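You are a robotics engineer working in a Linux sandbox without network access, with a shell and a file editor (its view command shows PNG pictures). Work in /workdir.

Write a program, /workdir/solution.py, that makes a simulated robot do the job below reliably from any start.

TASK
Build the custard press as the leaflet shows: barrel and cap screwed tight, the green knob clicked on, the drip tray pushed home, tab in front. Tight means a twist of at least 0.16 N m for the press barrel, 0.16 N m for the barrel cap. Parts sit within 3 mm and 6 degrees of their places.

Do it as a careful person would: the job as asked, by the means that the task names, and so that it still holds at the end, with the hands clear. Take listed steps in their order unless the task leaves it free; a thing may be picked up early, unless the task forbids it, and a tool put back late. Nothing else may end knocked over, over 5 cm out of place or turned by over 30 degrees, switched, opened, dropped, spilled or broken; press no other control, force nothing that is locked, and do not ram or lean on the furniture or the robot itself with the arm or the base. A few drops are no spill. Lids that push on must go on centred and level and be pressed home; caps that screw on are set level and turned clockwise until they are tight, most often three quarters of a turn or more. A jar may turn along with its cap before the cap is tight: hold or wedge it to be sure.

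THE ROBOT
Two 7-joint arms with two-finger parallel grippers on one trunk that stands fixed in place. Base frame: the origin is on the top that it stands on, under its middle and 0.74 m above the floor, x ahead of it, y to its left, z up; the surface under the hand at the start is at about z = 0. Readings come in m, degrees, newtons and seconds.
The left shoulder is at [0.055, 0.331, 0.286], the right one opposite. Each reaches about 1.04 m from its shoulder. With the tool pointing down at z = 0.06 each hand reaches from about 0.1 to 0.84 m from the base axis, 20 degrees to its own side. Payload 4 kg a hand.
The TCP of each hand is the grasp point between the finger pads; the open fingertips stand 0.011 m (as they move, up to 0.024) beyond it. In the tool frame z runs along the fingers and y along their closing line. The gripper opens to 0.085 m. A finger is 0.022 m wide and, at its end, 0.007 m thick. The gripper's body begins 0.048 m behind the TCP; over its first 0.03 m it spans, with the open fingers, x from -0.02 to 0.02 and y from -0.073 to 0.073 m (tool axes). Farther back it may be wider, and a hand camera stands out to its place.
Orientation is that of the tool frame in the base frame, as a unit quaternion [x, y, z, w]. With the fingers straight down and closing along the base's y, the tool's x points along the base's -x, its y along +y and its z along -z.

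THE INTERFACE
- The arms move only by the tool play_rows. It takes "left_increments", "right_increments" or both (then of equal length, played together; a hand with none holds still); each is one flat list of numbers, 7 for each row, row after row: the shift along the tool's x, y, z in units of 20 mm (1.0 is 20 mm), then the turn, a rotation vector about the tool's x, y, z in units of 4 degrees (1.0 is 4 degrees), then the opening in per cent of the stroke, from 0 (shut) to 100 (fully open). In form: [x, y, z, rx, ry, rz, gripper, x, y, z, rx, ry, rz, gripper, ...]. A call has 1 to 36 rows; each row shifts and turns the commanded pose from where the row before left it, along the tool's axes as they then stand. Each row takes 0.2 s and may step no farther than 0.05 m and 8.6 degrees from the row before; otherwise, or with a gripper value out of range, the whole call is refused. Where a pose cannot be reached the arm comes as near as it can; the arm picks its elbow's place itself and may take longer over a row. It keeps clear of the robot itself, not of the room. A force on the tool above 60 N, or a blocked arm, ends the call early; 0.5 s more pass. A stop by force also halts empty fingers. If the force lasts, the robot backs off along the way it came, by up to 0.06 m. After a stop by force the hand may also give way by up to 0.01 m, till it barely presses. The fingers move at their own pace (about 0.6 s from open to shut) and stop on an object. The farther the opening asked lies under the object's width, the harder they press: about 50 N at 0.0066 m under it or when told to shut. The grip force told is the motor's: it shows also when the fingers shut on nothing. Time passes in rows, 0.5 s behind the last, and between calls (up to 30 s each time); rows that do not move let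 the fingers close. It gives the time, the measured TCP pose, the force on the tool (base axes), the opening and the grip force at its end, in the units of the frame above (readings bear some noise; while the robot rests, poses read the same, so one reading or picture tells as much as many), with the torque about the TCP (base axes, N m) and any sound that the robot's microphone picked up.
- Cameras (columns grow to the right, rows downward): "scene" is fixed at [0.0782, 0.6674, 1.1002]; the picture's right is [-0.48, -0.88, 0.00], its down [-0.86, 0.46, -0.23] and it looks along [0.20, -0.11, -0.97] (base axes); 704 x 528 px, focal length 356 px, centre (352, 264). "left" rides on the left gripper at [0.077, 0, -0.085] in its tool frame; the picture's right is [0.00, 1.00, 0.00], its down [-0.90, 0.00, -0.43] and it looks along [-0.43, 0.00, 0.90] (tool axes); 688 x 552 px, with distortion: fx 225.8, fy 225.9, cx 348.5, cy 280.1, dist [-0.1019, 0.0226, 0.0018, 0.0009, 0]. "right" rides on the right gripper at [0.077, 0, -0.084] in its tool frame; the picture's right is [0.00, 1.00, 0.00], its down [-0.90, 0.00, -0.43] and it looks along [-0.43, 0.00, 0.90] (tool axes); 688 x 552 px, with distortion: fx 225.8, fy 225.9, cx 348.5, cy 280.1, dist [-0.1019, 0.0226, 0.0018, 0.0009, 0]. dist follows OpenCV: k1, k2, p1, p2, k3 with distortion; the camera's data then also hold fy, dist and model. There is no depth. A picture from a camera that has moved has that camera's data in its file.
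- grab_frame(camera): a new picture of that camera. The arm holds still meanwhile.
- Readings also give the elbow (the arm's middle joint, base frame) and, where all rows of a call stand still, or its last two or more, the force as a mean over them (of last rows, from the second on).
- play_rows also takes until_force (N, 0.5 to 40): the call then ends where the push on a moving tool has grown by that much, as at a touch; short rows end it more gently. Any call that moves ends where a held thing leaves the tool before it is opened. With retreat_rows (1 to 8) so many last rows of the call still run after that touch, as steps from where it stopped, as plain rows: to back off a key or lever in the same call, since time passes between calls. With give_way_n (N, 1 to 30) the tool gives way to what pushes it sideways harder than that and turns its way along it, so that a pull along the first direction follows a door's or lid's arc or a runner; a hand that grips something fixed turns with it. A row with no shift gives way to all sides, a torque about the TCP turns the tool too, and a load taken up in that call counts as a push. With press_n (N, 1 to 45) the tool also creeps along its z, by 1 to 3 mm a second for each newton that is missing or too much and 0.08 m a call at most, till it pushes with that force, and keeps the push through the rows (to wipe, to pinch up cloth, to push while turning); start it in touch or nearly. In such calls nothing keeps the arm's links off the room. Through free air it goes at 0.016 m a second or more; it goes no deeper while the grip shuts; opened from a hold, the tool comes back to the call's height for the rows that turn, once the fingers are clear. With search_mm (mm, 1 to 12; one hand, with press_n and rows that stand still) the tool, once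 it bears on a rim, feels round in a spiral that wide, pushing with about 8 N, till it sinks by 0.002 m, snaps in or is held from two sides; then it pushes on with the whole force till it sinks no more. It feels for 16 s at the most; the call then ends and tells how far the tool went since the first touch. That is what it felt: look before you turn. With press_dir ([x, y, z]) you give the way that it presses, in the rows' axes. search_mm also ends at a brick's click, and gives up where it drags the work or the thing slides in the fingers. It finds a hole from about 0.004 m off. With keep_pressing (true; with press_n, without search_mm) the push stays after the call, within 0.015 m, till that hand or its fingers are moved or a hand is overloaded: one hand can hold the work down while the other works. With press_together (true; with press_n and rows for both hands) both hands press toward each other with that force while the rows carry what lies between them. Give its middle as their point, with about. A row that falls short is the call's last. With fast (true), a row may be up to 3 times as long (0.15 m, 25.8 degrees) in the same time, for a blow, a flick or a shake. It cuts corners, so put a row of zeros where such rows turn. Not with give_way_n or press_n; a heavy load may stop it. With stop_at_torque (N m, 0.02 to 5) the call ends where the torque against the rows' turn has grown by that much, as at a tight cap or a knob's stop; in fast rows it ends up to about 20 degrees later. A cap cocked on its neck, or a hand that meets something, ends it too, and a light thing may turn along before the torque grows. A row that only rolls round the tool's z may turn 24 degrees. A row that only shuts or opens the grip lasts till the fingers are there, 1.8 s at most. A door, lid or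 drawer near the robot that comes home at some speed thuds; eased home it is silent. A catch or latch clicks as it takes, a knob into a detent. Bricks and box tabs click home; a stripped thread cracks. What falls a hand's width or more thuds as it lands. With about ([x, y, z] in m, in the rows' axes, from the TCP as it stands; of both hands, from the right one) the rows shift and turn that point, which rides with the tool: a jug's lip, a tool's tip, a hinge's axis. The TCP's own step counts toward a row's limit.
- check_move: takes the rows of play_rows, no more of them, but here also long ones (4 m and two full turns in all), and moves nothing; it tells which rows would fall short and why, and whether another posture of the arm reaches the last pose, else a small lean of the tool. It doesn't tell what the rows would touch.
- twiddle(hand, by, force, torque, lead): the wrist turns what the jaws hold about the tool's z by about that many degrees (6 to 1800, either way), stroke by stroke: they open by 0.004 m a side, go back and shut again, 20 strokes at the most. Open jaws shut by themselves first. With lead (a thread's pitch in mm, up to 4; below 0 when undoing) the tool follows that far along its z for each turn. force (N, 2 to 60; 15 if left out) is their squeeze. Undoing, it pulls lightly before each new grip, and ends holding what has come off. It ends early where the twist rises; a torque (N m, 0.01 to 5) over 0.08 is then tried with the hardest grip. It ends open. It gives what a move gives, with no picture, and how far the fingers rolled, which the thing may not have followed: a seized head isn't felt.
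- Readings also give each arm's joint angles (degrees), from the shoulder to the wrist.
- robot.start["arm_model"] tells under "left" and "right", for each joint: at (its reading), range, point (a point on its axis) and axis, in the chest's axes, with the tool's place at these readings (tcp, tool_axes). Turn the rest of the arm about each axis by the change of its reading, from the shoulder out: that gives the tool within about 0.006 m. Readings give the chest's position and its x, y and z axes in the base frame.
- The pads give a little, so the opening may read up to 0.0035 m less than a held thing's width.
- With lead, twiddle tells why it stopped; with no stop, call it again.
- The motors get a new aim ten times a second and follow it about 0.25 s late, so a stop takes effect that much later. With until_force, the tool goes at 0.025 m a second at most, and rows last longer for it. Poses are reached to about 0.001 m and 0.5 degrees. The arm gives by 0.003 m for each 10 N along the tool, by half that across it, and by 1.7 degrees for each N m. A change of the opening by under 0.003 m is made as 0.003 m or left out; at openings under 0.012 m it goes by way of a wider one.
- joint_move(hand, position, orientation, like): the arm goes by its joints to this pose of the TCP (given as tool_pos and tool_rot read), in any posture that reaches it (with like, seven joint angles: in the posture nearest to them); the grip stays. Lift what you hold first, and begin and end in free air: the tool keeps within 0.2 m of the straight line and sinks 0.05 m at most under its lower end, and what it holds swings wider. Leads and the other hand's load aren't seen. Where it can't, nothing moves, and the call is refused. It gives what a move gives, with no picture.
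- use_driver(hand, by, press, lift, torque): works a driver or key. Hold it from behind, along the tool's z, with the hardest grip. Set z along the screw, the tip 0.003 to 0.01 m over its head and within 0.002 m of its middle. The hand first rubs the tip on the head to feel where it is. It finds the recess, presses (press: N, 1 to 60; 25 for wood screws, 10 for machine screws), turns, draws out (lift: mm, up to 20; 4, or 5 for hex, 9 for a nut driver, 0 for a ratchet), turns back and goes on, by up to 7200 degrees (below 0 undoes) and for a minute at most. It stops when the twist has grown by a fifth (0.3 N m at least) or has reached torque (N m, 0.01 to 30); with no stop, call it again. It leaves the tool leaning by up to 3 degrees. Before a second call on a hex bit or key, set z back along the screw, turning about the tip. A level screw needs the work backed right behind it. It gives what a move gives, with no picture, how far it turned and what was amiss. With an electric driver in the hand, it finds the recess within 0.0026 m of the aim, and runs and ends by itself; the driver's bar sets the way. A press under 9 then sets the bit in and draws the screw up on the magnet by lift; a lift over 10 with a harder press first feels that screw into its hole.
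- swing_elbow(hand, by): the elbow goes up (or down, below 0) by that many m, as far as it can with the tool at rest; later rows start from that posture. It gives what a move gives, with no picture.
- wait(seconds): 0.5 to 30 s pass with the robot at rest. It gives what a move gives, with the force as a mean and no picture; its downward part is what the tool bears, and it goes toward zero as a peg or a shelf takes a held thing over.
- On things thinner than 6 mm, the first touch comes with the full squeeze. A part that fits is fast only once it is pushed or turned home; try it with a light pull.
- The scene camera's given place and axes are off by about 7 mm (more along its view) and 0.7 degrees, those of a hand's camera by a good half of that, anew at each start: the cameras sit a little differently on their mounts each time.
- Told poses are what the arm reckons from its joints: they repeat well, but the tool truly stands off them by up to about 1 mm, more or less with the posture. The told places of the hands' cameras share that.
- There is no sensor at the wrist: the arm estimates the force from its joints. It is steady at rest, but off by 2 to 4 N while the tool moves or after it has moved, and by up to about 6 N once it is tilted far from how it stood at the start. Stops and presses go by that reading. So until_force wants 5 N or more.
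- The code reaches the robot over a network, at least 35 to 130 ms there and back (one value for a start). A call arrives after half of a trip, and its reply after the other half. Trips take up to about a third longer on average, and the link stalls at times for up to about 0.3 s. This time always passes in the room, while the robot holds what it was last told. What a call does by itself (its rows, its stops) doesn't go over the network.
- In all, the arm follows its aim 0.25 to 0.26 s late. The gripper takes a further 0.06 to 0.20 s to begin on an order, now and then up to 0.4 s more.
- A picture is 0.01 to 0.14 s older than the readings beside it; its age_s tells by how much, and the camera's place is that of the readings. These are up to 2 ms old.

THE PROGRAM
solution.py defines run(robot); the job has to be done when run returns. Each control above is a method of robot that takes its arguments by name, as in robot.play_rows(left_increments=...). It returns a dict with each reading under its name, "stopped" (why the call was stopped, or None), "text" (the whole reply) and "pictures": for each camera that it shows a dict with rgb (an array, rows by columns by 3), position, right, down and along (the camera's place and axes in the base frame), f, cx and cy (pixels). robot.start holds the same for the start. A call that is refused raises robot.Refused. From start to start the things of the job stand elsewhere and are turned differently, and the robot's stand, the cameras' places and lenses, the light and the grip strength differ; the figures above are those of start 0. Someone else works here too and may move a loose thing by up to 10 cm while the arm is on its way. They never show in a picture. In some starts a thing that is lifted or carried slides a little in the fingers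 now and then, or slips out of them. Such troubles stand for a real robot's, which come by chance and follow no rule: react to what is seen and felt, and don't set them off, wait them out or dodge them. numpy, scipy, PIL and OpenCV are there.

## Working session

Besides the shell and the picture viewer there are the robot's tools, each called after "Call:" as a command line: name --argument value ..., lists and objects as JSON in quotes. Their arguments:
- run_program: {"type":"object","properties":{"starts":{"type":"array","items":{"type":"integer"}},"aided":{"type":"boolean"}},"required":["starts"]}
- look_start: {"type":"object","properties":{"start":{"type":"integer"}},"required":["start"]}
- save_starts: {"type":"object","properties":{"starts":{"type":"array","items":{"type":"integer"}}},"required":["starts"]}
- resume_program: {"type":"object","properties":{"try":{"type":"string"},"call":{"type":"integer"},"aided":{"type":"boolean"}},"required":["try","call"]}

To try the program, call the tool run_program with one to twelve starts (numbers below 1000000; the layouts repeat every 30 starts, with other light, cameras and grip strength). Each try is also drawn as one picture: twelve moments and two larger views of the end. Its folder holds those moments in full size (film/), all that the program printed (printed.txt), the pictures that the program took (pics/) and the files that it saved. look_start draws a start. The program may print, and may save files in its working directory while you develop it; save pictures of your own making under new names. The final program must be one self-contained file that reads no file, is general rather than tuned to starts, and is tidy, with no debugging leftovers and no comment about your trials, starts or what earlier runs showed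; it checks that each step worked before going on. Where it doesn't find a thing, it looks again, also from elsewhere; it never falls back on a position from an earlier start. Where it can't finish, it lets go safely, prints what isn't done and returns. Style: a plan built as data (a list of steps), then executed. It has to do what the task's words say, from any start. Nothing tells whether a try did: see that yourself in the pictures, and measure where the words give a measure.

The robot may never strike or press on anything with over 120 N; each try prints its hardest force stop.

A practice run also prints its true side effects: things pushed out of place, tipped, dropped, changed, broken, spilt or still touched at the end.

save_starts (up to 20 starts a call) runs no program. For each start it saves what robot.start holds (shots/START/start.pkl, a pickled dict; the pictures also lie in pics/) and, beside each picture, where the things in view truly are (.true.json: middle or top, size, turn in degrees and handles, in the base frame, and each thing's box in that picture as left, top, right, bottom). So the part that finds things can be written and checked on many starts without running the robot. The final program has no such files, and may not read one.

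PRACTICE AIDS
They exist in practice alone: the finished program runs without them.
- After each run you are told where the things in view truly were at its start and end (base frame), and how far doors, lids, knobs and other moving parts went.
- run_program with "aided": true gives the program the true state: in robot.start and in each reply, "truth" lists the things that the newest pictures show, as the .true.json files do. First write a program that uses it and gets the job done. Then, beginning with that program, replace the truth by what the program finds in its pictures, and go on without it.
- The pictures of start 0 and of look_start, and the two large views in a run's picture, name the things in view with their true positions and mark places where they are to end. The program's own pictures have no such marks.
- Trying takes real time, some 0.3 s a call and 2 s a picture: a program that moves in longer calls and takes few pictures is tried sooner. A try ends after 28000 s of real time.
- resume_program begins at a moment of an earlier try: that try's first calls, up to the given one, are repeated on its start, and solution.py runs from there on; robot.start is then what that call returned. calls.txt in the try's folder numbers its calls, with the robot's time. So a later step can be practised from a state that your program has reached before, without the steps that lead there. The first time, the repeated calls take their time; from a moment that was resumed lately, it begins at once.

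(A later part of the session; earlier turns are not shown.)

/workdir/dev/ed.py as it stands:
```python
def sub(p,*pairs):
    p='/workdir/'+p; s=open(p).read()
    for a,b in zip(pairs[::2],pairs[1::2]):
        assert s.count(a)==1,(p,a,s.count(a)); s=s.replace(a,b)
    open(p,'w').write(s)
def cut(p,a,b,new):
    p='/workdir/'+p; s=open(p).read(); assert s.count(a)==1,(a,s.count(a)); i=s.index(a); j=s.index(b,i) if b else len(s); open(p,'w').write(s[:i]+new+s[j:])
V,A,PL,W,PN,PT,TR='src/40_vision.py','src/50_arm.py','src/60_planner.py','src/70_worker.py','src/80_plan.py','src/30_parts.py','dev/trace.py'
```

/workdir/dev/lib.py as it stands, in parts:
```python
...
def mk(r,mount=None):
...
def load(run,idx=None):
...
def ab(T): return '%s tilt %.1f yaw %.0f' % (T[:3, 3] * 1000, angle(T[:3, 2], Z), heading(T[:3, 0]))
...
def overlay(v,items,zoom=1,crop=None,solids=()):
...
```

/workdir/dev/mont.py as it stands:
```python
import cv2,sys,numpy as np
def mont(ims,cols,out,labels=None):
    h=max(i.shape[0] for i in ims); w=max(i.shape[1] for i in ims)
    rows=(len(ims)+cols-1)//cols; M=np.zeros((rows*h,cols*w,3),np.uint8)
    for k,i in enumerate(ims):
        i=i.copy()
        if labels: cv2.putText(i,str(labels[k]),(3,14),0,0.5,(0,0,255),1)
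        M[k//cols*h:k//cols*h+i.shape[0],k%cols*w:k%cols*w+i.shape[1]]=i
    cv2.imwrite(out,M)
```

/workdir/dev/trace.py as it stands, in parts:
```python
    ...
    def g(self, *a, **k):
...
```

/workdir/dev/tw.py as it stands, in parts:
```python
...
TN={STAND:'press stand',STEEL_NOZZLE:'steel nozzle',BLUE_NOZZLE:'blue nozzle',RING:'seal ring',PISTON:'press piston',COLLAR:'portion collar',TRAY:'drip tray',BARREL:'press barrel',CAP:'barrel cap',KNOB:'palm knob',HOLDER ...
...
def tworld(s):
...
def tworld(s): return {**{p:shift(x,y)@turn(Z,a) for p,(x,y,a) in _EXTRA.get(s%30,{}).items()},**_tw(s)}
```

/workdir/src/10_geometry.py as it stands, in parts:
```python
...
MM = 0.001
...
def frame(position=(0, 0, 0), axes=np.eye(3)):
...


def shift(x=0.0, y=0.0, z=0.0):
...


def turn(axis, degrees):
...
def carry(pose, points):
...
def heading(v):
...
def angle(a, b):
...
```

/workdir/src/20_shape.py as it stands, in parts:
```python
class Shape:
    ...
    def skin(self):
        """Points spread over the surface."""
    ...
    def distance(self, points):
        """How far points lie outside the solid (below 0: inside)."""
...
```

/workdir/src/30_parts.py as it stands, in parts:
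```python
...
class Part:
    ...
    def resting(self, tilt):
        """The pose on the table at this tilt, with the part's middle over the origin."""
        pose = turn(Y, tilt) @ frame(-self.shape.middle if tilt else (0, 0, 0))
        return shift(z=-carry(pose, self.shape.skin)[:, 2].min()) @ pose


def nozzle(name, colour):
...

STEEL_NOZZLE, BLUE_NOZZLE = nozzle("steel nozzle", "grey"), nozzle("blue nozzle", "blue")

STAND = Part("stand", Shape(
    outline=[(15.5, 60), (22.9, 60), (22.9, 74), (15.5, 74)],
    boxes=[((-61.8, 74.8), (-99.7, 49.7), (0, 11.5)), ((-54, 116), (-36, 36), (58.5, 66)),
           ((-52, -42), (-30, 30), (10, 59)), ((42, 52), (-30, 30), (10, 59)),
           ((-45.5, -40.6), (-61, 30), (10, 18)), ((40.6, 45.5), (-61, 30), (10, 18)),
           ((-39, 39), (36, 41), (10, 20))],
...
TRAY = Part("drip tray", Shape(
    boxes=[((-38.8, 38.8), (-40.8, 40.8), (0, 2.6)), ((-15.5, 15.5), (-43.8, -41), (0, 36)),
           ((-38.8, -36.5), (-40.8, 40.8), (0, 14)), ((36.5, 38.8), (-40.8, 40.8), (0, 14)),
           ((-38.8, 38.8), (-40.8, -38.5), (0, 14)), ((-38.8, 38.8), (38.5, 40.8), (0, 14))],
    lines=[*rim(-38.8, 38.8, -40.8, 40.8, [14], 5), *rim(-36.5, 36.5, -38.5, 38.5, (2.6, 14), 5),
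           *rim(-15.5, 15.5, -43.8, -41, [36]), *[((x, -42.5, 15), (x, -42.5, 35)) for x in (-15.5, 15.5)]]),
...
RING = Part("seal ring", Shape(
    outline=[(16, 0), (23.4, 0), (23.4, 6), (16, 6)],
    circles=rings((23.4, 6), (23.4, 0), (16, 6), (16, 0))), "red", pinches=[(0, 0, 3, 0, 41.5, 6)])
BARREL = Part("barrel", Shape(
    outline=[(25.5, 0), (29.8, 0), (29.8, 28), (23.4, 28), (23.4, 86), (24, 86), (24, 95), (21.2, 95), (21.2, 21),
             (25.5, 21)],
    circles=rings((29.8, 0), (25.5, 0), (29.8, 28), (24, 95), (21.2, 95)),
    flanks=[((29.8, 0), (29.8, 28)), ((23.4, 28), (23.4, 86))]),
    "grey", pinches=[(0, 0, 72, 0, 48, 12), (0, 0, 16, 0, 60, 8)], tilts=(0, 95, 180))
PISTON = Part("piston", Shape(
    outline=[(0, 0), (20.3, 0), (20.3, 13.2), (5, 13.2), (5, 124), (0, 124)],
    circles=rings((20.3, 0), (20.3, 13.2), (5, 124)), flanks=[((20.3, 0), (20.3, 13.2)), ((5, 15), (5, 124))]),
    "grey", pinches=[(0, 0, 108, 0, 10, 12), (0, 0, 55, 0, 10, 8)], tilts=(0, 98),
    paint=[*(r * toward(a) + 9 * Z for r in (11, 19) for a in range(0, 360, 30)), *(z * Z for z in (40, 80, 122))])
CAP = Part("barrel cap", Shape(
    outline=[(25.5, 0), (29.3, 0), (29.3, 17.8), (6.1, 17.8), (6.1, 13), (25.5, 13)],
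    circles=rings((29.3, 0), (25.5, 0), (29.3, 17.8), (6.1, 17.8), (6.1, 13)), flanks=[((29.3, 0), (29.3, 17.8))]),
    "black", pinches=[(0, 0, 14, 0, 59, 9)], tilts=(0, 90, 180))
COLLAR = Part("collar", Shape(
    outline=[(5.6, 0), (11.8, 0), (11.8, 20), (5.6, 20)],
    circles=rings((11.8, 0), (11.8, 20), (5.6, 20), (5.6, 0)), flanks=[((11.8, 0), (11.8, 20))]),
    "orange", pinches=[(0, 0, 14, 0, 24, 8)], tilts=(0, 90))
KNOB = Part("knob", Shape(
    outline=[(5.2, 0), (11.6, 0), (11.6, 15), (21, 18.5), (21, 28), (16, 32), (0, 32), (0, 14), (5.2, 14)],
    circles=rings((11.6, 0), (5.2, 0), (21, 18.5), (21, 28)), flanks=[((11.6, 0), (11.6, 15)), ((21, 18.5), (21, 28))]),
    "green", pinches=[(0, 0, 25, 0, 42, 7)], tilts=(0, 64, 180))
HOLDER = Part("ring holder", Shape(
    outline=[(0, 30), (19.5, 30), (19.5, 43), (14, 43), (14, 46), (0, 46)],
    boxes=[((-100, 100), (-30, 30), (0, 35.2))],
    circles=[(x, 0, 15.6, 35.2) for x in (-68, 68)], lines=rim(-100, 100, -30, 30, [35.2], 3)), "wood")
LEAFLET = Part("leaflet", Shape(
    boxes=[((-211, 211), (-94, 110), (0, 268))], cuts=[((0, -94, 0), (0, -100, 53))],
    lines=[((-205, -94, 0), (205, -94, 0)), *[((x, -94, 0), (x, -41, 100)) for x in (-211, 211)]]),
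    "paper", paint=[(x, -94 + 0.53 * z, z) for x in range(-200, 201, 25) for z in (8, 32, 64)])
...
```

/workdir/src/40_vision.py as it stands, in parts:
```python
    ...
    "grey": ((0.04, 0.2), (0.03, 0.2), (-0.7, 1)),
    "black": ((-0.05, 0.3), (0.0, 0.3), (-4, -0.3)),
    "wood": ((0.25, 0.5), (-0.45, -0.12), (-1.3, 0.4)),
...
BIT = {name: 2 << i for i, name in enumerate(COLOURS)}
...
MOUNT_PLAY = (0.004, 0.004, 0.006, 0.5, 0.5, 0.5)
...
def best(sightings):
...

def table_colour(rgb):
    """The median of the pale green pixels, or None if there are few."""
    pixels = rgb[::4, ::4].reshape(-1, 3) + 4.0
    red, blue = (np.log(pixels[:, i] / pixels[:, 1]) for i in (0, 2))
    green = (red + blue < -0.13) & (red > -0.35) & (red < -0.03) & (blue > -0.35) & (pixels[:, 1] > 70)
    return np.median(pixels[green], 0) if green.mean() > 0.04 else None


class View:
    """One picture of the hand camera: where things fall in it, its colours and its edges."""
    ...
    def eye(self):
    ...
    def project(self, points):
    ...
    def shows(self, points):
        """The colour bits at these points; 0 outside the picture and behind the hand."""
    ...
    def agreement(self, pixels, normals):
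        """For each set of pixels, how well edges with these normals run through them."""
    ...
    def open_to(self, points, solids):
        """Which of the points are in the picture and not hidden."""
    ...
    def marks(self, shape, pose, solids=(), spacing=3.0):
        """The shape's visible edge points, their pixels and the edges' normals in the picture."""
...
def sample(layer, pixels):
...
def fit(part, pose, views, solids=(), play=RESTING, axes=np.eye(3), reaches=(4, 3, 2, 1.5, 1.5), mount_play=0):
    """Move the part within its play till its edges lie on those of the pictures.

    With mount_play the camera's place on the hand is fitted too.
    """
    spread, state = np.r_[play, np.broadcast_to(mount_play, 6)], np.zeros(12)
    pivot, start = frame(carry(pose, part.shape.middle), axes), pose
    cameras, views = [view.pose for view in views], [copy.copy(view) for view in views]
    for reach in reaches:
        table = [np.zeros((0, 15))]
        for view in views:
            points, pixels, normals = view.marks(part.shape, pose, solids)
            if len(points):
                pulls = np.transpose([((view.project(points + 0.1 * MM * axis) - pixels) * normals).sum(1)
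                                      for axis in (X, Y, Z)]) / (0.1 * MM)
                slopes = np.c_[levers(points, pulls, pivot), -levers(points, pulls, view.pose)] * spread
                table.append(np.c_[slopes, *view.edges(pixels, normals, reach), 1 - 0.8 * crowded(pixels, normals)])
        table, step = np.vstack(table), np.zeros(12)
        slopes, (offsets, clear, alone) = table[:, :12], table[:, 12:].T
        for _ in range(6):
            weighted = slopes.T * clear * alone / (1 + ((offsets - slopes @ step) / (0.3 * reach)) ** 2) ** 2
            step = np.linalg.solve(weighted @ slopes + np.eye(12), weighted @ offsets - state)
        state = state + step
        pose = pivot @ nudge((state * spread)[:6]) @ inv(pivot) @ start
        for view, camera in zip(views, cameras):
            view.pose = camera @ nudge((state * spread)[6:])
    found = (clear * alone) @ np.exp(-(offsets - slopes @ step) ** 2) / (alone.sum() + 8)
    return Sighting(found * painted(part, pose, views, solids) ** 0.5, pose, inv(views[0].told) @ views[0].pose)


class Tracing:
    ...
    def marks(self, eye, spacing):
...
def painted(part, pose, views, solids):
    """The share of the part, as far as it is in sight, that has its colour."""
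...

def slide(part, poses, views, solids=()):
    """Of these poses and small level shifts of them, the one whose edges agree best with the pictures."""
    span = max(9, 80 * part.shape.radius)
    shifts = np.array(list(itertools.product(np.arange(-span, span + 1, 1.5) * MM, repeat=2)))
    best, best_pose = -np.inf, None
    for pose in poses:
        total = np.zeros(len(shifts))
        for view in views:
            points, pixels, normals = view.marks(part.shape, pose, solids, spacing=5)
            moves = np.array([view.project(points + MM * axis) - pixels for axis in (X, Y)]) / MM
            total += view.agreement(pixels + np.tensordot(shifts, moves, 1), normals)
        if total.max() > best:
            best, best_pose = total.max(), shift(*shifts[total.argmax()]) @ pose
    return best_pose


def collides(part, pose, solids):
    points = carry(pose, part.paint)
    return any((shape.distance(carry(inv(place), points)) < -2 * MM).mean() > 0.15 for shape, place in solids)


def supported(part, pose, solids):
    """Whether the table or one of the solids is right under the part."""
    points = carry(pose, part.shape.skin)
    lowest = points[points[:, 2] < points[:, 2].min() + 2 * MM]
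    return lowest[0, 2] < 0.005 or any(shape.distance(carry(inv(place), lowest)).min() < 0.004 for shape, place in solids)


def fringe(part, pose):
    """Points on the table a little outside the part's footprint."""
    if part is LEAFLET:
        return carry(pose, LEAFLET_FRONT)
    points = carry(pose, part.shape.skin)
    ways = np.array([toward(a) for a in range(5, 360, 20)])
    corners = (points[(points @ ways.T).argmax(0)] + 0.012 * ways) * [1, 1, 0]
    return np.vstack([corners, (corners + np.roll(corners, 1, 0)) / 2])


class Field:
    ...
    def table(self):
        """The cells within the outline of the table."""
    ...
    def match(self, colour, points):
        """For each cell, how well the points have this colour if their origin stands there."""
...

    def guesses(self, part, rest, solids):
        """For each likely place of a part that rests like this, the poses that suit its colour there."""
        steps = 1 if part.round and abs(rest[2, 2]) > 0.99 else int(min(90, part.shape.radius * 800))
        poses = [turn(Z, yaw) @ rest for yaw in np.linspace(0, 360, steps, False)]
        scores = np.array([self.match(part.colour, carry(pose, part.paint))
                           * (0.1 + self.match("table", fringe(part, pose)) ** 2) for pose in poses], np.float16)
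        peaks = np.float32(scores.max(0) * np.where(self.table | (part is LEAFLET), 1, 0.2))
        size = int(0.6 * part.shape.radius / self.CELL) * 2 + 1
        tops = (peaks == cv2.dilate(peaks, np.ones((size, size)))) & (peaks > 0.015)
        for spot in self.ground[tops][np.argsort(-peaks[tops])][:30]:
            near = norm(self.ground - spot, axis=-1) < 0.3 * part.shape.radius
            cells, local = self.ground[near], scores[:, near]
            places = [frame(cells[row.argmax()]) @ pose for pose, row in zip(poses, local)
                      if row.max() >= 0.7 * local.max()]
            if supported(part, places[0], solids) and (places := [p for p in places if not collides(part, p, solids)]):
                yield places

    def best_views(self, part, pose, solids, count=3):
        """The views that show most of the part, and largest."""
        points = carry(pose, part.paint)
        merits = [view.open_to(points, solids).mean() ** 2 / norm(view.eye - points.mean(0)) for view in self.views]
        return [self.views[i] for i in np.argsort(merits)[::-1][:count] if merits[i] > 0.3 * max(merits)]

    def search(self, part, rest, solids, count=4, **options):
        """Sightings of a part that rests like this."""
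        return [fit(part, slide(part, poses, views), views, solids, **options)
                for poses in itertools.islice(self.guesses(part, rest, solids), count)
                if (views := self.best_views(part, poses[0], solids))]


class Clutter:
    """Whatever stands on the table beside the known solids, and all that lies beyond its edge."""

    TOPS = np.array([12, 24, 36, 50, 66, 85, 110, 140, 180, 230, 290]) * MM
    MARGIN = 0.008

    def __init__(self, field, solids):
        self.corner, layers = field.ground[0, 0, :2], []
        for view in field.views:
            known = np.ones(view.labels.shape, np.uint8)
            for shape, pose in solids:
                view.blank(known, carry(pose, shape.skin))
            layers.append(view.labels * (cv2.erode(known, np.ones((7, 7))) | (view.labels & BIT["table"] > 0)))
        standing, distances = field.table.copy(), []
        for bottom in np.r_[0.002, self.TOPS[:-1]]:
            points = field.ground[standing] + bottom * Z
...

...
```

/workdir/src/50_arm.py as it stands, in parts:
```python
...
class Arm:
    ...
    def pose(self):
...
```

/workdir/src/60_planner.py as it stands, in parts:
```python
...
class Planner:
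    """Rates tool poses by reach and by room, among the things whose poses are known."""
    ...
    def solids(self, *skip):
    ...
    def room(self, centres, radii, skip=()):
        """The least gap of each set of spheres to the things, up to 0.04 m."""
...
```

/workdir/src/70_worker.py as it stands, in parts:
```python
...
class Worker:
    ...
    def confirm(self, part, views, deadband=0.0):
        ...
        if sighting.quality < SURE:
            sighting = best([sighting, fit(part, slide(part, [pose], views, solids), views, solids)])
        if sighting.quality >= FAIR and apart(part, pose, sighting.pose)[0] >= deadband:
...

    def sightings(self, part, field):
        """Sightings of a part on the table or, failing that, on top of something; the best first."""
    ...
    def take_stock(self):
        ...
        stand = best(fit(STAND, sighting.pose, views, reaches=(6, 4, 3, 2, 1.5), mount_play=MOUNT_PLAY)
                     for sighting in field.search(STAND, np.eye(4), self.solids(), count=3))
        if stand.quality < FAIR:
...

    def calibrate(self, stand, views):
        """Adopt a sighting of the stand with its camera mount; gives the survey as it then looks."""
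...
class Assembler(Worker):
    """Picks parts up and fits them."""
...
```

View /workdir/v/a.png

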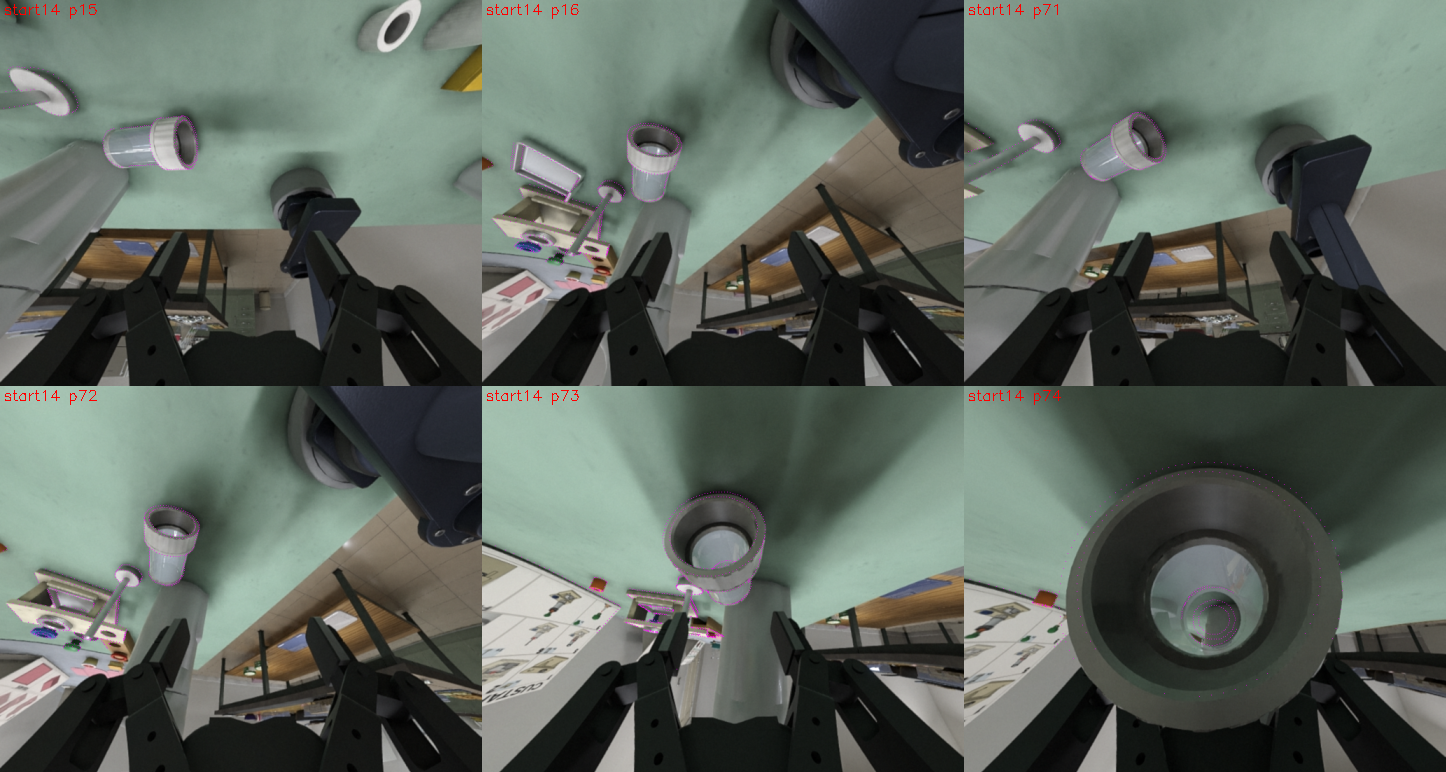

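```bash
cd /workdir && cat >> dev/lib.py <<'E'
def survey_of(run):
    """(views of the first survey, truth poses)"""
    s=int(run.split('start')[1])
    if os.path.exists(f'/workdir/runs/{run}/views.pkl'):
        R=[]
        with open(f'/workdir/runs/{run}/views.pkl','rb') as f:
            for _ in range(10): R.append(pickle.load(f))
        return [mk(r,np.eye(4)) for r in R],tworld(s)
    V=[]
    for d in pickle.load(open(f'/workdir/runs/{run}/shots.pkl','rb')):
        if d['cam']!='left': continue
        st=d['state']; tool=frame(st['left_tool_pos'],Rotation.from_quat(st['left_tool_rot']).as_matrix()); c=table_colour(d['pic']['rgb'])
        V.append(View(d['pic'],tool,st['left_gripper_width'],c if c is not None else V[-1].table,np.eye(4)))
    return V[:10],tworld(s)
class FakeArm: shoulder=np.array([0.06,0.33,0.286])
def offline(W=None):
    w=Assembler.__new__(Assembler); w.arm=FakeArm; w.poses,w.seated,w.lost={},{},{}; w.planner=Planner(w.arm,w.poses); w.load=None; w.mount=np.eye(4); return w
E
cat > dev/t3.py <<'E'
exec(open('/workdir/dev/lib.py').read())
# bench: survey search for given parts with all others at their true poses
names=sys.argv[1].split(','); parts=[p for p in TN if any(n in p.name for n in names)]
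for run in sys.argv[2:]:
    V,Wd=survey_of(run); w=offline(); t=time.time()
    st=fit(STAND,Wd[STAND],V,reaches=(6,4,3,2,1.5),mount_play=MOUNT_PLAY); F=w.calibrate(st,V)
    for p in Wd:
        if p is not STAND: w.poses[p]=Wd[p] if Wd[p][2,2]>0.9 else None
    order=[LEAFLET,HOLDER,RING,BLUE_NOZZLE,KNOB,CAP,COLLAR,TRAY,BARREL,PISTON,STEEL_NOZZLE]
    for p in order:
        if w.poses.get(p) is None: w.poses.pop(p,None)
    for p in order:
        if p in parts or p not in w.poses and p is not LEAFLET:
            keep=w.poses.pop(p,None); S=w.sightings(p,F)
            c=carry(Wd[p],p.shape.middle) if p in Wd else np.zeros(3); ok=[norm(carry(s.pose,p.shape.middle)-c)<0.02 for s in S]
            if p in parts: print(run,p.name,'tilt %.0f'%(angle(Wd[p][:3,2],Z) if p in Wd else -1),' '.join(('*' if o else '')+'%.2f/%.0f'%(s.quality,angle(s.pose[:3,2],Z)) for o,s in list(zip(ok,S))[:6]),'%.0fs'%(time.time()-t),flush=True)
            w.poses[p]=keep if keep is not None else S[0].pose
E
ALL="018_start0 018_start16 018_start19 018_start25 018_start28 018_start31 018_start35 018_start44 018_start48 018_start51 018_start57 018_start7 021_start3 022_start14 022_start18 022_start21 022_start26 022_start9"; echo $ALL > dev/all.txt
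echo $ALL | xargs -n 9 -P 2 python dev/t3.py steel 2>&1 | sort
```

```text
018_start0 steel nozzle tilt 0 *0.64/0 *0.34/58 0.26/0 0.24/0 0.21/58 *0.19/180 9s
018_start16 steel nozzle tilt 0 0.25/0 *0.23/58 0.22/180 0.21/58 0.21/58 0.20/58 11s
018_start19 steel nozzle tilt 0 *0.56/0 0.53/0 *0.23/58 0.19/0 0.18/58 0.17/0 3s
018_start25 steel nozzle tilt 0 *0.67/0 0.27/58 0.18/0 0.16/0 0.15/58 0.14/0 8s
018_start28 steel nozzle tilt 59 *0.40/58 0.34/180 0.30/0 0.19/58 *0.18/180 0.15/180 9s
018_start31 steel nozzle tilt 0 *0.66/0 0.38/0 0.31/58 *0.25/58 *0.17/180 0.12/58 3s
018_start35 steel nozzle tilt 0 *0.65/0 *0.27/180 *0.24/58 0.20/0 0.14/58 0.14/58 4s
018_start44 steel nozzle tilt 58 0.35/0 0.27/58 0.25/0 0.24/180 0.23/0 0.22/180 11s
018_start48 steel nozzle tilt 59 0.31/58 0.28/180 0.22/58 0.21/180 0.19/180 0.19/58 9s
018_start51 steel nozzle tilt 0 *0.51/0 0.27/0 *0.27/58 0.23/58 0.17/58 *0.17/180 4s
018_start57 steel nozzle tilt 58 0.34/180 0.33/58 0.28/0 0.27/0 0.27/180 0.21/58 9s
018_start7 steel nozzle tilt 0 *0.37/0 0.29/58 0.21/180 0.19/0 0.18/58 0.17/58 9s
021_start3 steel nozzle tilt 0 *0.41/0 0.30/0 0.30/180 0.23/58 0.23/0 0.22/58 6s
022_start14 steel nozzle tilt 58 0.37/0 0.35/58 0.34/58 0.29/0 0.27/180 0.26/180 10s
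022_start18 steel nozzle tilt 59 0.32/180 0.28/180 0.21/58 0.20/0 0.20/58 0.20/58 9s
022_start21 steel nozzle tilt 0 *0.71/0 *0.38/58 0.29/0 *0.29/180 0.23/0 0.22/58 3s
022_start26 steel nozzle tilt 0 *0.74/0 0.40/0 *0.37/58 *0.26/180 0.21/58 0.18/0 3s
022_start9 steel nozzle tilt 0 *0.85/0 *0.38/180 *0.34/58 0.27/0 0.25/58 0.24/0 4s
```

```bash
cd /workdir && cat > dev/t4.py <<'E'
exec(open('/workdir/dev/lib.py').read())
# colour statistics on the steel nozzle's flange (upright only from truth) and the table round it
p=STEEL_NOZZLE
for run in sys.argv[1:]:
    V,Wd=survey_of(run); w=offline()
    st=fit(STAND,Wd[STAND],V,reaches=(6,4,3,2,1.5),mount_play=MOUNT_PLAY); F=w.calibrate(st,V)
    T=Wd[p]; c=carry(T,p.shape.middle); lying=T[2,2]<0.9
    pts=c+np.random.default_rng(0).normal(size=(200,3))*0.007 if lying else carry(T,p.shape.skin[p.shape.skin[:,2]>0.024])
    fs=[];tb=[]
    for v in V:
        k=v.open_to(pts,[(q.shape,U) for q,U in Wd.items() if q is not p or not lying])
        logs=np.log((cv2.GaussianBlur(np.float32(v.rgb),(0,0),0.7)+4)/np.float32(v.table)); f=np.dstack([logs[...,0]-logs[...,1],logs[...,2]-logs[...,1],logs.mean(2)])
        fs.append(sample(f,v.project(pts[k]))); tb.append(v.shows(pts[k]))
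    fs=np.vstack(fs); tb=np.concatenate(tb)
    print(run,'lying' if lying else '     ',*[np.round(np.percentile(fs[:,i],[10,50,90])*100).astype(int) for i in range(3)],'grey %.2f table %.2f'%((tb&BIT['grey']>0).mean(),(tb&BIT['table']>0).mean()),'at',c[:2]*1000)
E
cat dev/all.txt | xargs -n 9 -P 2 python dev/t4.py 2>&1 | sort
```

```text
018_start0       [ 3 12 14] [ 1 12 14] [-49  -7  44] grey 0.87 table 0.06 at [162. 883.]
018_start16       [ 1 13 15] [-1 10 12] [-49  -4  29] grey 0.86 table 0.09 at [210. 318.]
018_start19       [ 2 14 15] [ 1  9 11] [-43 -13   0] grey 0.90 table 0.09 at [ 60. 227.]
018_start25       [ 2 12 14] [ 1 11 15] [-46   4  42] grey 0.90 table 0.08 at [307. 679.]
018_start28 lying [ 6 14 24] [-4  7 12] [-42 -12  24] grey 0.81 table 0.05 at [186. 933.]
018_start31       [ 3 13 15] [ 3 10 12] [-31   2  37] grey 0.93 table 0.05 at [152. 702.]
018_start35       [ 1 13 15] [ 2  9 12] [-36   2  40] grey 0.90 table 0.08 at [281. 380.]
018_start44 lying [ 7 15 19] [-2  5  9] [-50 -29   5] grey 0.77 table 0.03 at [119. 789.]
018_start48 lying [ 8 14 21] [-3  7 11] [-70 -38  -1] grey 0.81 table 0.02 at [429. 542.]
018_start51       [ 0 13 15] [ 0  8 11] [-57 -21  -1] grey 0.86 table 0.11 at [ 63. 451.]
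018_start57 lying [ 9 14 18] [ 0  6 10] [-81 -32  -3] grey 0.81 table 0.02 at [399. 540.]
018_start7       [ 1 12 15] [ 0  8 11] [-58 -24  -3] grey 0.84 table 0.10 at [ 27. 437.]
021_start3       [-2  9 14] [-2 10 15] [-78  -5  38] grey 0.62 table 0.31 at [419. 866.]
022_start14 lying [ 5 14 19] [-2  4 10] [-61 -34   0] grey 0.67 table 0.05 at [119. 789.]
022_start18 lying [ 9 15 21] [-1  7 10] [-63 -32  -2] grey 0.83 table 0.02 at [429. 542.]
022_start21       [ 2 13 15] [ 1  9 11] [-59 -23  -4] grey 0.91 table 0.06 at [ 63. 451.]
022_start26       [ 2 11 15] [ 1 10 14] [-42   0  33] grey 0.91 table 0.06 at [213. 393.]
022_start9       [ 5 14 15] [ 4 10 12] [-37   4  38] grey 0.95 table 0.03 at [297. 505.]
```

```bash
cd /workdir && cat > dev/t5.py <<'E'
exec(open('/workdir/dev/lib.py').read())
p=STEEL_NOZZLE; ims=[]
for run in sys.argv[1:]:
    V,Wd=survey_of(run); w=offline()
    st=fit(STAND,Wd[STAND],V,reaches=(6,4,3,2,1.5),mount_play=MOUNT_PLAY); F=w.calibrate(st,V)
    for q,U in Wd.items():
        if q is not p and q is not STAND: w.poses[q]=U if U[2,2]>0.9 else w.sightings(q,F)[0].pose
    T=Wd[p]; c=carry(T,p.shape.middle); rest=p.resting(58 if T[2,2]<0.9 else 0)
    G=list(F.guesses(p,rest,w.solids()))
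    print(run,c[:2]*1000,[('*' if norm(carry(g[0],p.shape.middle)-c)<0.025 else '')+'%.0f,%.0f'%tuple(g[0][:2,3]*1000) for g in G[:12]])
    poses=[turn(Z,y)@rest for y in range(0,360,30)]
    A=np.array([F.match(p.colour,carry(P,p.paint)) for P in poses]).max(0); B=np.array([F.match('table',fringe(p,P)) for P in poses]).max(0)
    i,j=((c[:2]-F.ground[0,0,:2])/F.CELL).astype(int); print('   colour %.2f fringe %.2f intable'%(A[i-2:i+3,j-2:j+3].max(),B[i-2:i+3,j-2:j+3].max()),F.table[i,j])
    im=np.uint8(np.dstack([F.table*90,A*255,np.clip(A*(0.1+B**2)*600,0,255)])); im=cv2.resize(im,None,fx=1.8,fy=1.8); cv2.circle(im,(int(j*1.8),int(i*1.8)),14,(255,255,255),1); ims.append(im[::-1,::-1].copy())
mont(ims,2,'/workdir/v/a.png',sys.argv[1:])
E
python dev/t5.py 018_start16 018_start44 018_start48 018_start57
```

```text
018_start16 [210. 318.] ['116,72', '116,72', '60,80', '192,-12', '*208,320', '456,-200', '268,56', '472,-252', '308,32', '-28,-100', '568,152', '292,0']
   colour 0.72 fringe 1.00 intable True
018_start44 [119. 789.] ['77,180', '77,236', '145,312', '641,608', '225,340', '641,116', '485,-172', '645,52', '245,296', '*97,792', '491,560', '641,712']
   colour 0.48 fringe 1.00 intable True
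018_start48 [429. 542.] ['94,-50', '221,292', '189,276', '221,312', '65,72', '85,-288', '-35,-96', '481,308', '*413,552', '591,-148', '541,-172', '629,200']
   colour 0.47 fringe 0.92 intable True
018_start57 [399. 540.] ['397,60', '369,-252', '202,276', '49,76', '169,280', '761,64', '193,328', '*385,548', '63,-280', '-35,-96', '349,-344', '517,76']
   colour 0.52 fringe 1.00 intable True
```

View /workdir/v/a.png

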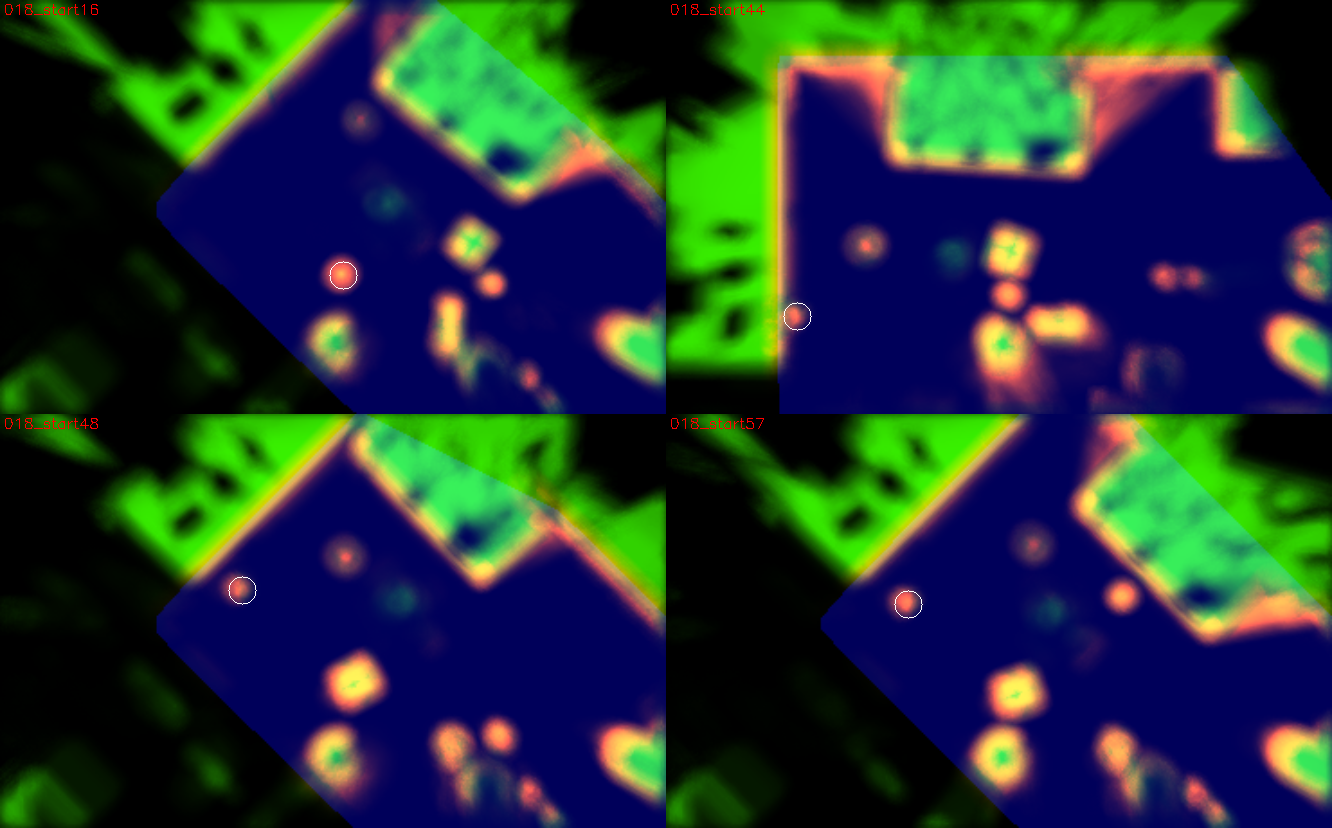

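```bash
cd /workdir && python - <<'E'
exec(open('dev/ed.py').read())
sub(PT,'''        pose = turn(Y, tilt) @ frame(-self.shape.middle if tilt else (0, 0, 0))
''','''        pose = turn(Y, tilt) @ frame(-self.shape.middle * [not self.round, not self.round, 1])
''')
cut(V,'def collides(','def supported(','')
cut(V,'def supported(','def fringe(','''def supported(part, pose, solids):
    """Whether the table or a flat top of one of the solids is right under the part."""
    points = carry(pose, part.shape.skin)
    lowest = points[points[:, 2] < points[:, 2].min() + 2 * MM]
    gaps = [shape.distance(carry(inv(place), lowest)).min() for shape, place in solids if len(shape.boxes)]
    return lowest[0, 2] < 0.005 or any(abs(gap) < 0.004 for gap in gaps)


''')
cut(V,'    def guesses(','    def best_views(','''    def room(self, solids):
        """For each cell, how far it lies from the footprints of the solids."""
        free = np.ones(self.ground.shape[:2], np.uint8)
        for shape, pose in solids:
            points = carry(pose, shape.skin)
            cells = (points[points[:, 2] < 0.05] - self.ground[0, 0])[:, 1::-1] / self.CELL
            if len(cells):
                cv2.fillConvexPoly(free, cv2.convexHull(np.round(cells).astype(np.int32)), 0)
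        return cv2.distanceTransform(free, cv2.DIST_L2, 5) * self.CELL

    def guesses(self, part, rest, solids):
        """For each likely place of a part that rests like this, the poses that suit its colour there."""
        steps = 1 if part.round and abs(rest[2, 2]) > 0.99 else int(min(90, part.shape.radius * 800))
        poses = [turn(Z, yaw) @ rest for yaw in np.linspace(0, 360, steps, False)]
        scores = np.array([self.match(part.colour, carry(pose, part.paint))
                           * (0.1 + self.match("table", fringe(part, pose)) ** 2) for pose in poses], np.float16)
        peaks = np.float32(scores.max(0) * np.where(self.table | (part is LEAFLET), 1, 0.2))
        size = int(0.6 * part.shape.radius / self.CELL) * 2 + 1
        tops = (peaks == cv2.dilate(peaks, np.ones((size, size)))) & (peaks > 0.015)
        if carry(rest, part.shape.skin)[:, 2].min() < 0.005:
            tops &= self.room(solids) > min(0.5 * part.shape.radius, 0.016)
        spots = []
        for spot in self.ground[tops][np.argsort(-peaks[tops])][:30]:
            near = norm(self.ground - spot, axis=-1) < 0.3 * part.shape.radius
            cells, local = self.ground[near], scores[:, near]
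            places = [frame(cells[row.argmax()]) @ pose for pose, row in zip(poses, local)
                      if row.max() >= 0.7 * local.max()]
            if supported(part, places[0], solids) and all(norm(spot - other) > 0.01 for other in spots):
                spots.append(spot)
                yield places

''')
sub(V,'def search(self, part, rest, solids, count=4, **options):','def search(self, part, rest, solids, count=5):','views, solids, **options)','views, solids)')
sub(V,'''    "black":''','''    "steel": ((0.04, 0.26), (-0.03, 0.2), (-1.2, 1)),
    "black":''')
sub(PT,'nozzle("steel nozzle", "grey")','nozzle("steel nozzle", "steel")')
sub(W,'field.search(STAND, np.eye(4), self.solids(), count=3)','field.search(STAND, STAND.resting(0), self.solids(), count=3)')
E
cat dev/all.txt | xargs -n 9 -P 2 python dev/t3.py steel 2>&1 | sort
```

```text
018_start0 steel nozzle tilt 0 *0.66/0 *0.35/58 *0.20/180 0.15/0 0.14/58 0.14/180 8s
018_start16 steel nozzle tilt 0 *0.69/0 *0.24/58 *0.22/180 0.21/180 0.15/58 0.14/58 6s
018_start19 steel nozzle tilt 0 *0.57/0 *0.18/58 0.14/58 0.12/0 *0.11/180 0.08/58 4s
018_start25 steel nozzle tilt 0 *0.68/0 *0.26/58 0.21/0 *0.21/180 0.15/58 0.15/180 9s
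018_start28 steel nozzle tilt 59 *0.43/58 *0.20/180 0.17/58 0.14/180 *0.12/0 0.11/0 8s
018_start31 steel nozzle tilt 0 *0.68/0 *0.26/58 *0.18/180 0.18/58 0.16/180 0.15/180 4s
018_start35 steel nozzle tilt 0 *0.68/0 *0.28/180 *0.25/58 0.17/180 0.13/58 0.13/0 4s
018_start44 steel nozzle tilt 58 0.15/58 0.14/180 0.13/58 0.13/0 0.12/180 0.12/180 9s
018_start48 steel nozzle tilt 59 *0.47/58 0.18/180 0.15/58 *0.12/0 *0.12/180 0.12/0 9s
018_start51 steel nozzle tilt 0 *0.52/0 *0.28/58 *0.17/180 0.13/180 0.12/0 0.12/58 4s
018_start57 steel nozzle tilt 58 *0.53/58 0.20/180 *0.20/180 0.16/0 0.16/58 0.14/180 3s
018_start7 steel nozzle tilt 0 *0.39/0 0.16/180 0.15/180 *0.14/58 0.14/180 0.12/0 7s
021_start3 steel nozzle tilt 0 *0.42/0 0.22/58 0.17/58 0.16/0 0.16/0 0.15/180 6s
022_start14 steel nozzle tilt 58 *0.46/58 0.19/180 *0.19/180 *0.15/0 0.14/180 0.14/180 9s
022_start18 steel nozzle tilt 59 *0.44/58 0.15/58 0.15/180 0.15/180 0.14/180 0.14/180 9s
022_start21 steel nozzle tilt 0 *0.72/0 *0.40/58 *0.30/180 0.14/180 0.13/58 0.11/0 4s
022_start26 steel nozzle tilt 0 *0.77/0 *0.38/58 *0.27/180 0.18/180 0.16/58 0.15/58 4s
022_start9 steel nozzle tilt 0 *0.87/0 *0.40/180 *0.35/58 0.17/180 0.15/58 0.15/0 4s
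```

```bash
cd /workdir && python dev/t5.py 018_start44 022_start14 | cut -c1-200; python - <<'E'
exec(open('/workdir/dev/lib.py').read())
p=STEEL_NOZZLE
V,Wd=survey_of('018_start44'); w=offline()
st=fit(STAND,Wd[STAND],V,reaches=(6,4,3,2,1.5),mount_play=MOUNT_PLAY); F=w.calibrate(st,V); print(st.quality, st.mount[:3,3]*1000)
for q,U in Wd.items():
    if q is not p and q is not STAND: w.poses[q]=U if U[2,2]>0.9 else w.sightings(q,F)[0].pose
for s in F.search(p,p.resting(58),w.solids(),count=8): print('%.2f'%s.quality,ab(s.pose))
print(F.room(w.solids())[int((0.119+0.1)/0.004),int((0.789+0.4)/0.004)], ab(Wd[HOLDER]))
E
```

```text
018_start44 [119. 789.] ['641,596', '185,-92', '189,-24', '641,76', '641,116', '133,472', '*97,792', '129,432', '481,-172', '641,684', '661,180', '533,112']
   colour 0.57 fringe 1.00 intable True
022_start14 [119. 789.] ['641,600', '185,-92', '193,-24', '*105,792', '133,452', '649,120', '641,692', '641,668', '489,-176', '273,-332', '649,60', '665,180']
   colour 0.65 fringe 1.00 intable True
0.8026241565277283 [-0.4 -3.4  1.8]
0.03 [635.9 584.5   6.8] tilt 58.0 yaw 16
0.16 [ 221.3 -113.6    6.8] tilt 58.0 yaw 131
0.14 [222.1 -47.8   6.8] tilt 58.0 yaw 125
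0.03 [638.6  79.3   6.8] tilt 58.0 yaw 0
0.03 [638.9 106.2   6.8] tilt 58.0 yaw -0
0.03 [163.5 484.    6.8] tilt 58.0 yaw -99
0.18 [125.6 785.5   6.8] tilt 58.0 yaw 95
0.04 [123.3 423.7   6.8] tilt 58.0 yaw -1
0.0287752 [171. 667.   0.] tilt 0.0 yaw -78
```

```bash
cd /workdir && python - <<'E'
exec(open('/workdir/dev/lib.py').read())
p=STEEL_NOZZLE; ims=[]
for run in ('022_start14','018_start44'):
    V,Wd=survey_of(run); w=offline()
    st=fit(STAND,Wd[STAND],V,reaches=(6,4,3,2,1.5),mount_play=MOUNT_PLAY); F=w.calibrate(st,V)
    for q,U in Wd.items():
        if q is not p and q is not STAND: w.poses[q]=U if U[2,2]>0.9 else w.sightings(q,F)[0].pose
    c=carry(Wd[p],p.shape.middle)
    for g in F.guesses(p,p.resting(58),w.solids()):
        if norm(carry(g[0],p.shape.middle)-c)<0.025:
            vs=F.best_views(p,g[0],w.solids()); print(run,[int(heading(x[:3,0])) for x in g],[V.index(v) for v in vs])
            S=[fit(p,slide(p,[x],vs,w.solids()),vs,w.solids()) for x in g]; print(['%.2f/%.0f'%(s.quality,heading(s.pose[:3,0])) for s in S])
            s=best(S); print(ab(s.pose),painted(p,s.pose,vs,w.solids()))
            for v in vs:
                u=v.project(c).astype(int); ims.append(overlay(v,[(p,s.pose)],5,(u[0]-35,u[1]-30,u[0]+35,u[1]+30)))
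mont(ims,3,'/workdir/v/a.png',['']*len(ims))
E
```

```text
022_start14 [0, 16, 49, 65, 81, 98, 114, 130, 147, 163, 180, -163, -147, -130, -114, -98, -81, -65, -49, -32, -16] [0, 9, 1]
['0.19/-6', '0.12/17', '0.12/46', '0.10/63', '0.12/80', '0.48/105', '0.48/106', '0.16/129', '0.07/147', '0.12/165', '0.12/176', '0.14/-168', '0.11/-149', '0.16/-129', '0.11/-118', '0.17/-99', '0.20/-80', '0.21/-64', '0.17/-47', '0.16/-34', '0.12/-19']
[124.5 775.    6.8] tilt 58.0 yaw 106 0.8174273858921162
018_start44 [0, 16, 32, 49, 65, 81, 98, 114, 130, 147, 163, 180, -163, -147, -130, -114, -98, -81, -65, -49, -32, -16] [0, 1, 2]
['0.15/-5', '0.20/16', '0.14/36', '0.14/47', '0.16/71', '0.18/91', '0.18/95', '0.60/105', '0.16/124', '0.09/148', '0.14/169', '0.17/-178', '0.14/-164', '0.20/-148', '0.17/-125', '0.22/-111', '0.18/-99', '0.18/-85', '0.21/-69', '0.20/-51', '0.21/-32', '0.18/-17']
[123.2 773.3   6.8] tilt 58.0 yaw 105 0.8793103448275862
```

View /workdir/v/a.png

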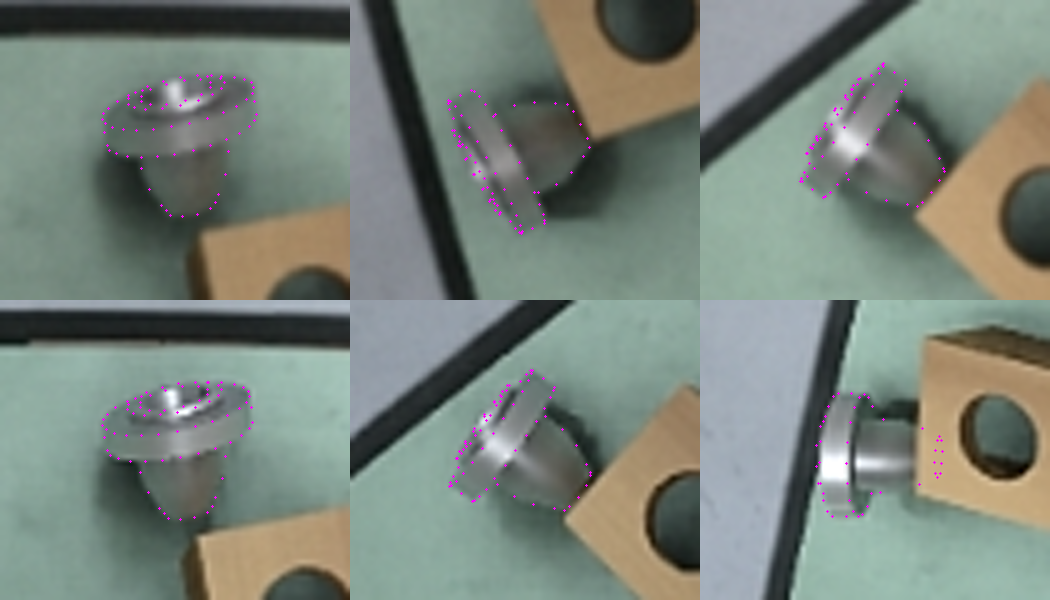

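```bash
cd /workdir && python - <<'E'
exec(open('dev/ed.py').read())
cut(V,'def slide(','def supported(','''def fit_near(part, poses, views, solids=()):
    """The best fit from those of the poses, or of small level shifts of them, whose edges agree best."""
    span = max(13.5, 80 * part.shape.radius)
    shifts = np.array(list(itertools.product(np.arange(-span, span + 1, 1.5) * MM, repeat=2)))
    starts = []
    for pose in poses:
        total = np.zeros(len(shifts))
        for view in views:
            points, pixels, normals = view.marks(part.shape, pose, solids, spacing=5)
            moves = np.array([view.project(points + MM * axis) - pixels for axis in (X, Y)]) / MM
            total += view.agreement(pixels + np.tensordot(shifts, moves, 1), normals)
        starts.append((total.max(), shift(*shifts[total.argmax()]) @ pose))
    return best(fit(part, start, views, solids) for start in foremost(starts, 3))


''')
sub(V,'''def table_colour(''','''def foremost(scored, count):
    """Of pairs of a score and an item, the items with the highest scores."""
    return [item for _, item in sorted(scored, key=lambda pair: -pair[0])[:count]]


def table_colour(''')
cut(V,'    def search(self, part','class Clutter','''    def search(self, part, rest, solids, count=7):
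        """Sightings of a part that rests like this."""
        return [fit_near(part, poses, views, solids)
                for poses in itertools.islice(self.guesses(part, rest, solids), count)
                if (views := self.best_views(part, poses[0], solids))]


''')
sub(V,'''        peaks = np.float32(scores.max(0) * np.where(self.table | (part is LEAFLET), 1, 0.2))
''','''        inland = cv2.erode(np.uint8(self.table), np.ones((7, 7))) > 0
        peaks = np.float32(scores.max(0) * np.where(inland | (part is LEAFLET), 1, 0.2))
''')
sub(V,'''        return [self.views[i] for i in np.argsort(merits)[::-1][:count] if merits[i] > 0.3 * max(merits)]''',
'''        return foremost([pair for pair in zip(merits, self.views) if pair[0] > 0.3 * max(merits)], count)''')
sub(W,'fit(part, slide(part, [pose], views, solids), views, solids)','fit_near(part, [pose], views, solids)')
E
cat dev/all.txt | xargs -n 9 -P 2 python dev/t3.py steel,barrel,piston,tray,nozzle,knob,collar,ring 2>&1 | sort > v/b.txt; python - <<'E'
import re
for l in open('/workdir/v/b.txt'):
    m=re.findall(r'(\*?)(\d\.\d\d)/(\d+)',l); t=int(re.search(r'tilt (-?\d+)',l)[1])
    if not m or not m[0][0] or float(m[0][1])<0.5 or abs(int(m[0][2])-t)>12 or float(m[1][1] if len(m)>1 else 0)>float(m[0][1])-0.15: print(l.strip())
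E
grep steel /workdir/v/b.txt | awk '{print $NF}' | xargs
```

```text
018_start0 ring holder tilt -1 0.71/0 0.10/0 0.09/0 0.07/0 0.04/0 0.02/0 6s
018_start19 barrel tilt 0 *0.48/0 0.17/95 0.16/95 *0.15/180 0.12/95 0.08/180 33s
018_start25 ring holder tilt -1 0.73/0 0.12/0 0.11/0 0.10/0 0.08/0 0.08/0 7s
018_start28 barrel tilt 0 *0.39/0 0.23/95 0.18/0 0.14/95 *0.13/180 0.13/95 29s
018_start28 ring holder tilt -1 0.75/0 0.09/0 0.09/0 0.06/0 0.05/0 0.03/0 5s
018_start28 steel nozzle tilt 59 *0.43/58 *0.19/180 0.15/58 0.14/180 0.14/180 0.13/0 36s
018_start31 barrel tilt 0 *0.44/0 0.24/95 0.20/95 0.17/95 0.15/95 *0.13/180 30s
018_start35 barrel tilt 0 *0.48/0 0.16/95 *0.14/180 0.12/95 0.12/0 0.12/95 33s
018_start48 barrel tilt 0 *0.48/0 *0.21/180 0.21/95 0.18/95 0.14/95 0.12/95 36s
018_start48 steel nozzle tilt 59 *0.47/58 0.23/58 0.20/180 *0.20/180 0.18/180 0.17/58 51s
018_start51 barrel tilt 0 *0.45/0 0.19/95 *0.13/180 0.11/95 0.11/0 0.11/95 33s
018_start7 barrel tilt 0 *0.42/0 0.17/95 *0.16/180 0.12/95 0.12/95 0.11/0 30s
018_start7 steel nozzle tilt 0 *0.39/0 *0.18/58 0.16/180 0.15/180 0.15/58 0.15/58 43s
021_start3 barrel tilt 0 *0.43/0 0.23/95 0.22/95 *0.21/180 0.21/95 0.20/0 28s
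021_start3 drip tray tilt 0 *0.45/0 0.21/0 0.18/0 0.13/0 0.13/0 0.12/0 20s
021_start3 knob tilt 0 *0.52/0 *0.39/64 *0.19/180 7s
021_start3 steel nozzle tilt 0 *0.42/0 0.23/58 0.18/0 0.17/58 0.16/58 0.16/58 39s
022_start14 steel nozzle tilt 58 *0.46/58 0.19/180 *0.19/180 0.15/58 0.15/58 0.14/180 34s
022_start18 steel nozzle tilt 59 *0.44/58 0.25/180 0.24/0 0.17/180 0.16/58 0.16/58 36s
022_start26 barrel tilt 0 *0.48/0 0.20/95 0.18/95 *0.18/180 0.17/180 0.15/95 35s
25s 33s 41s 37s 36s 38s 39s 31s 51s 40s 26s 43s 39s 34s 36s 30s 44s 35s
```

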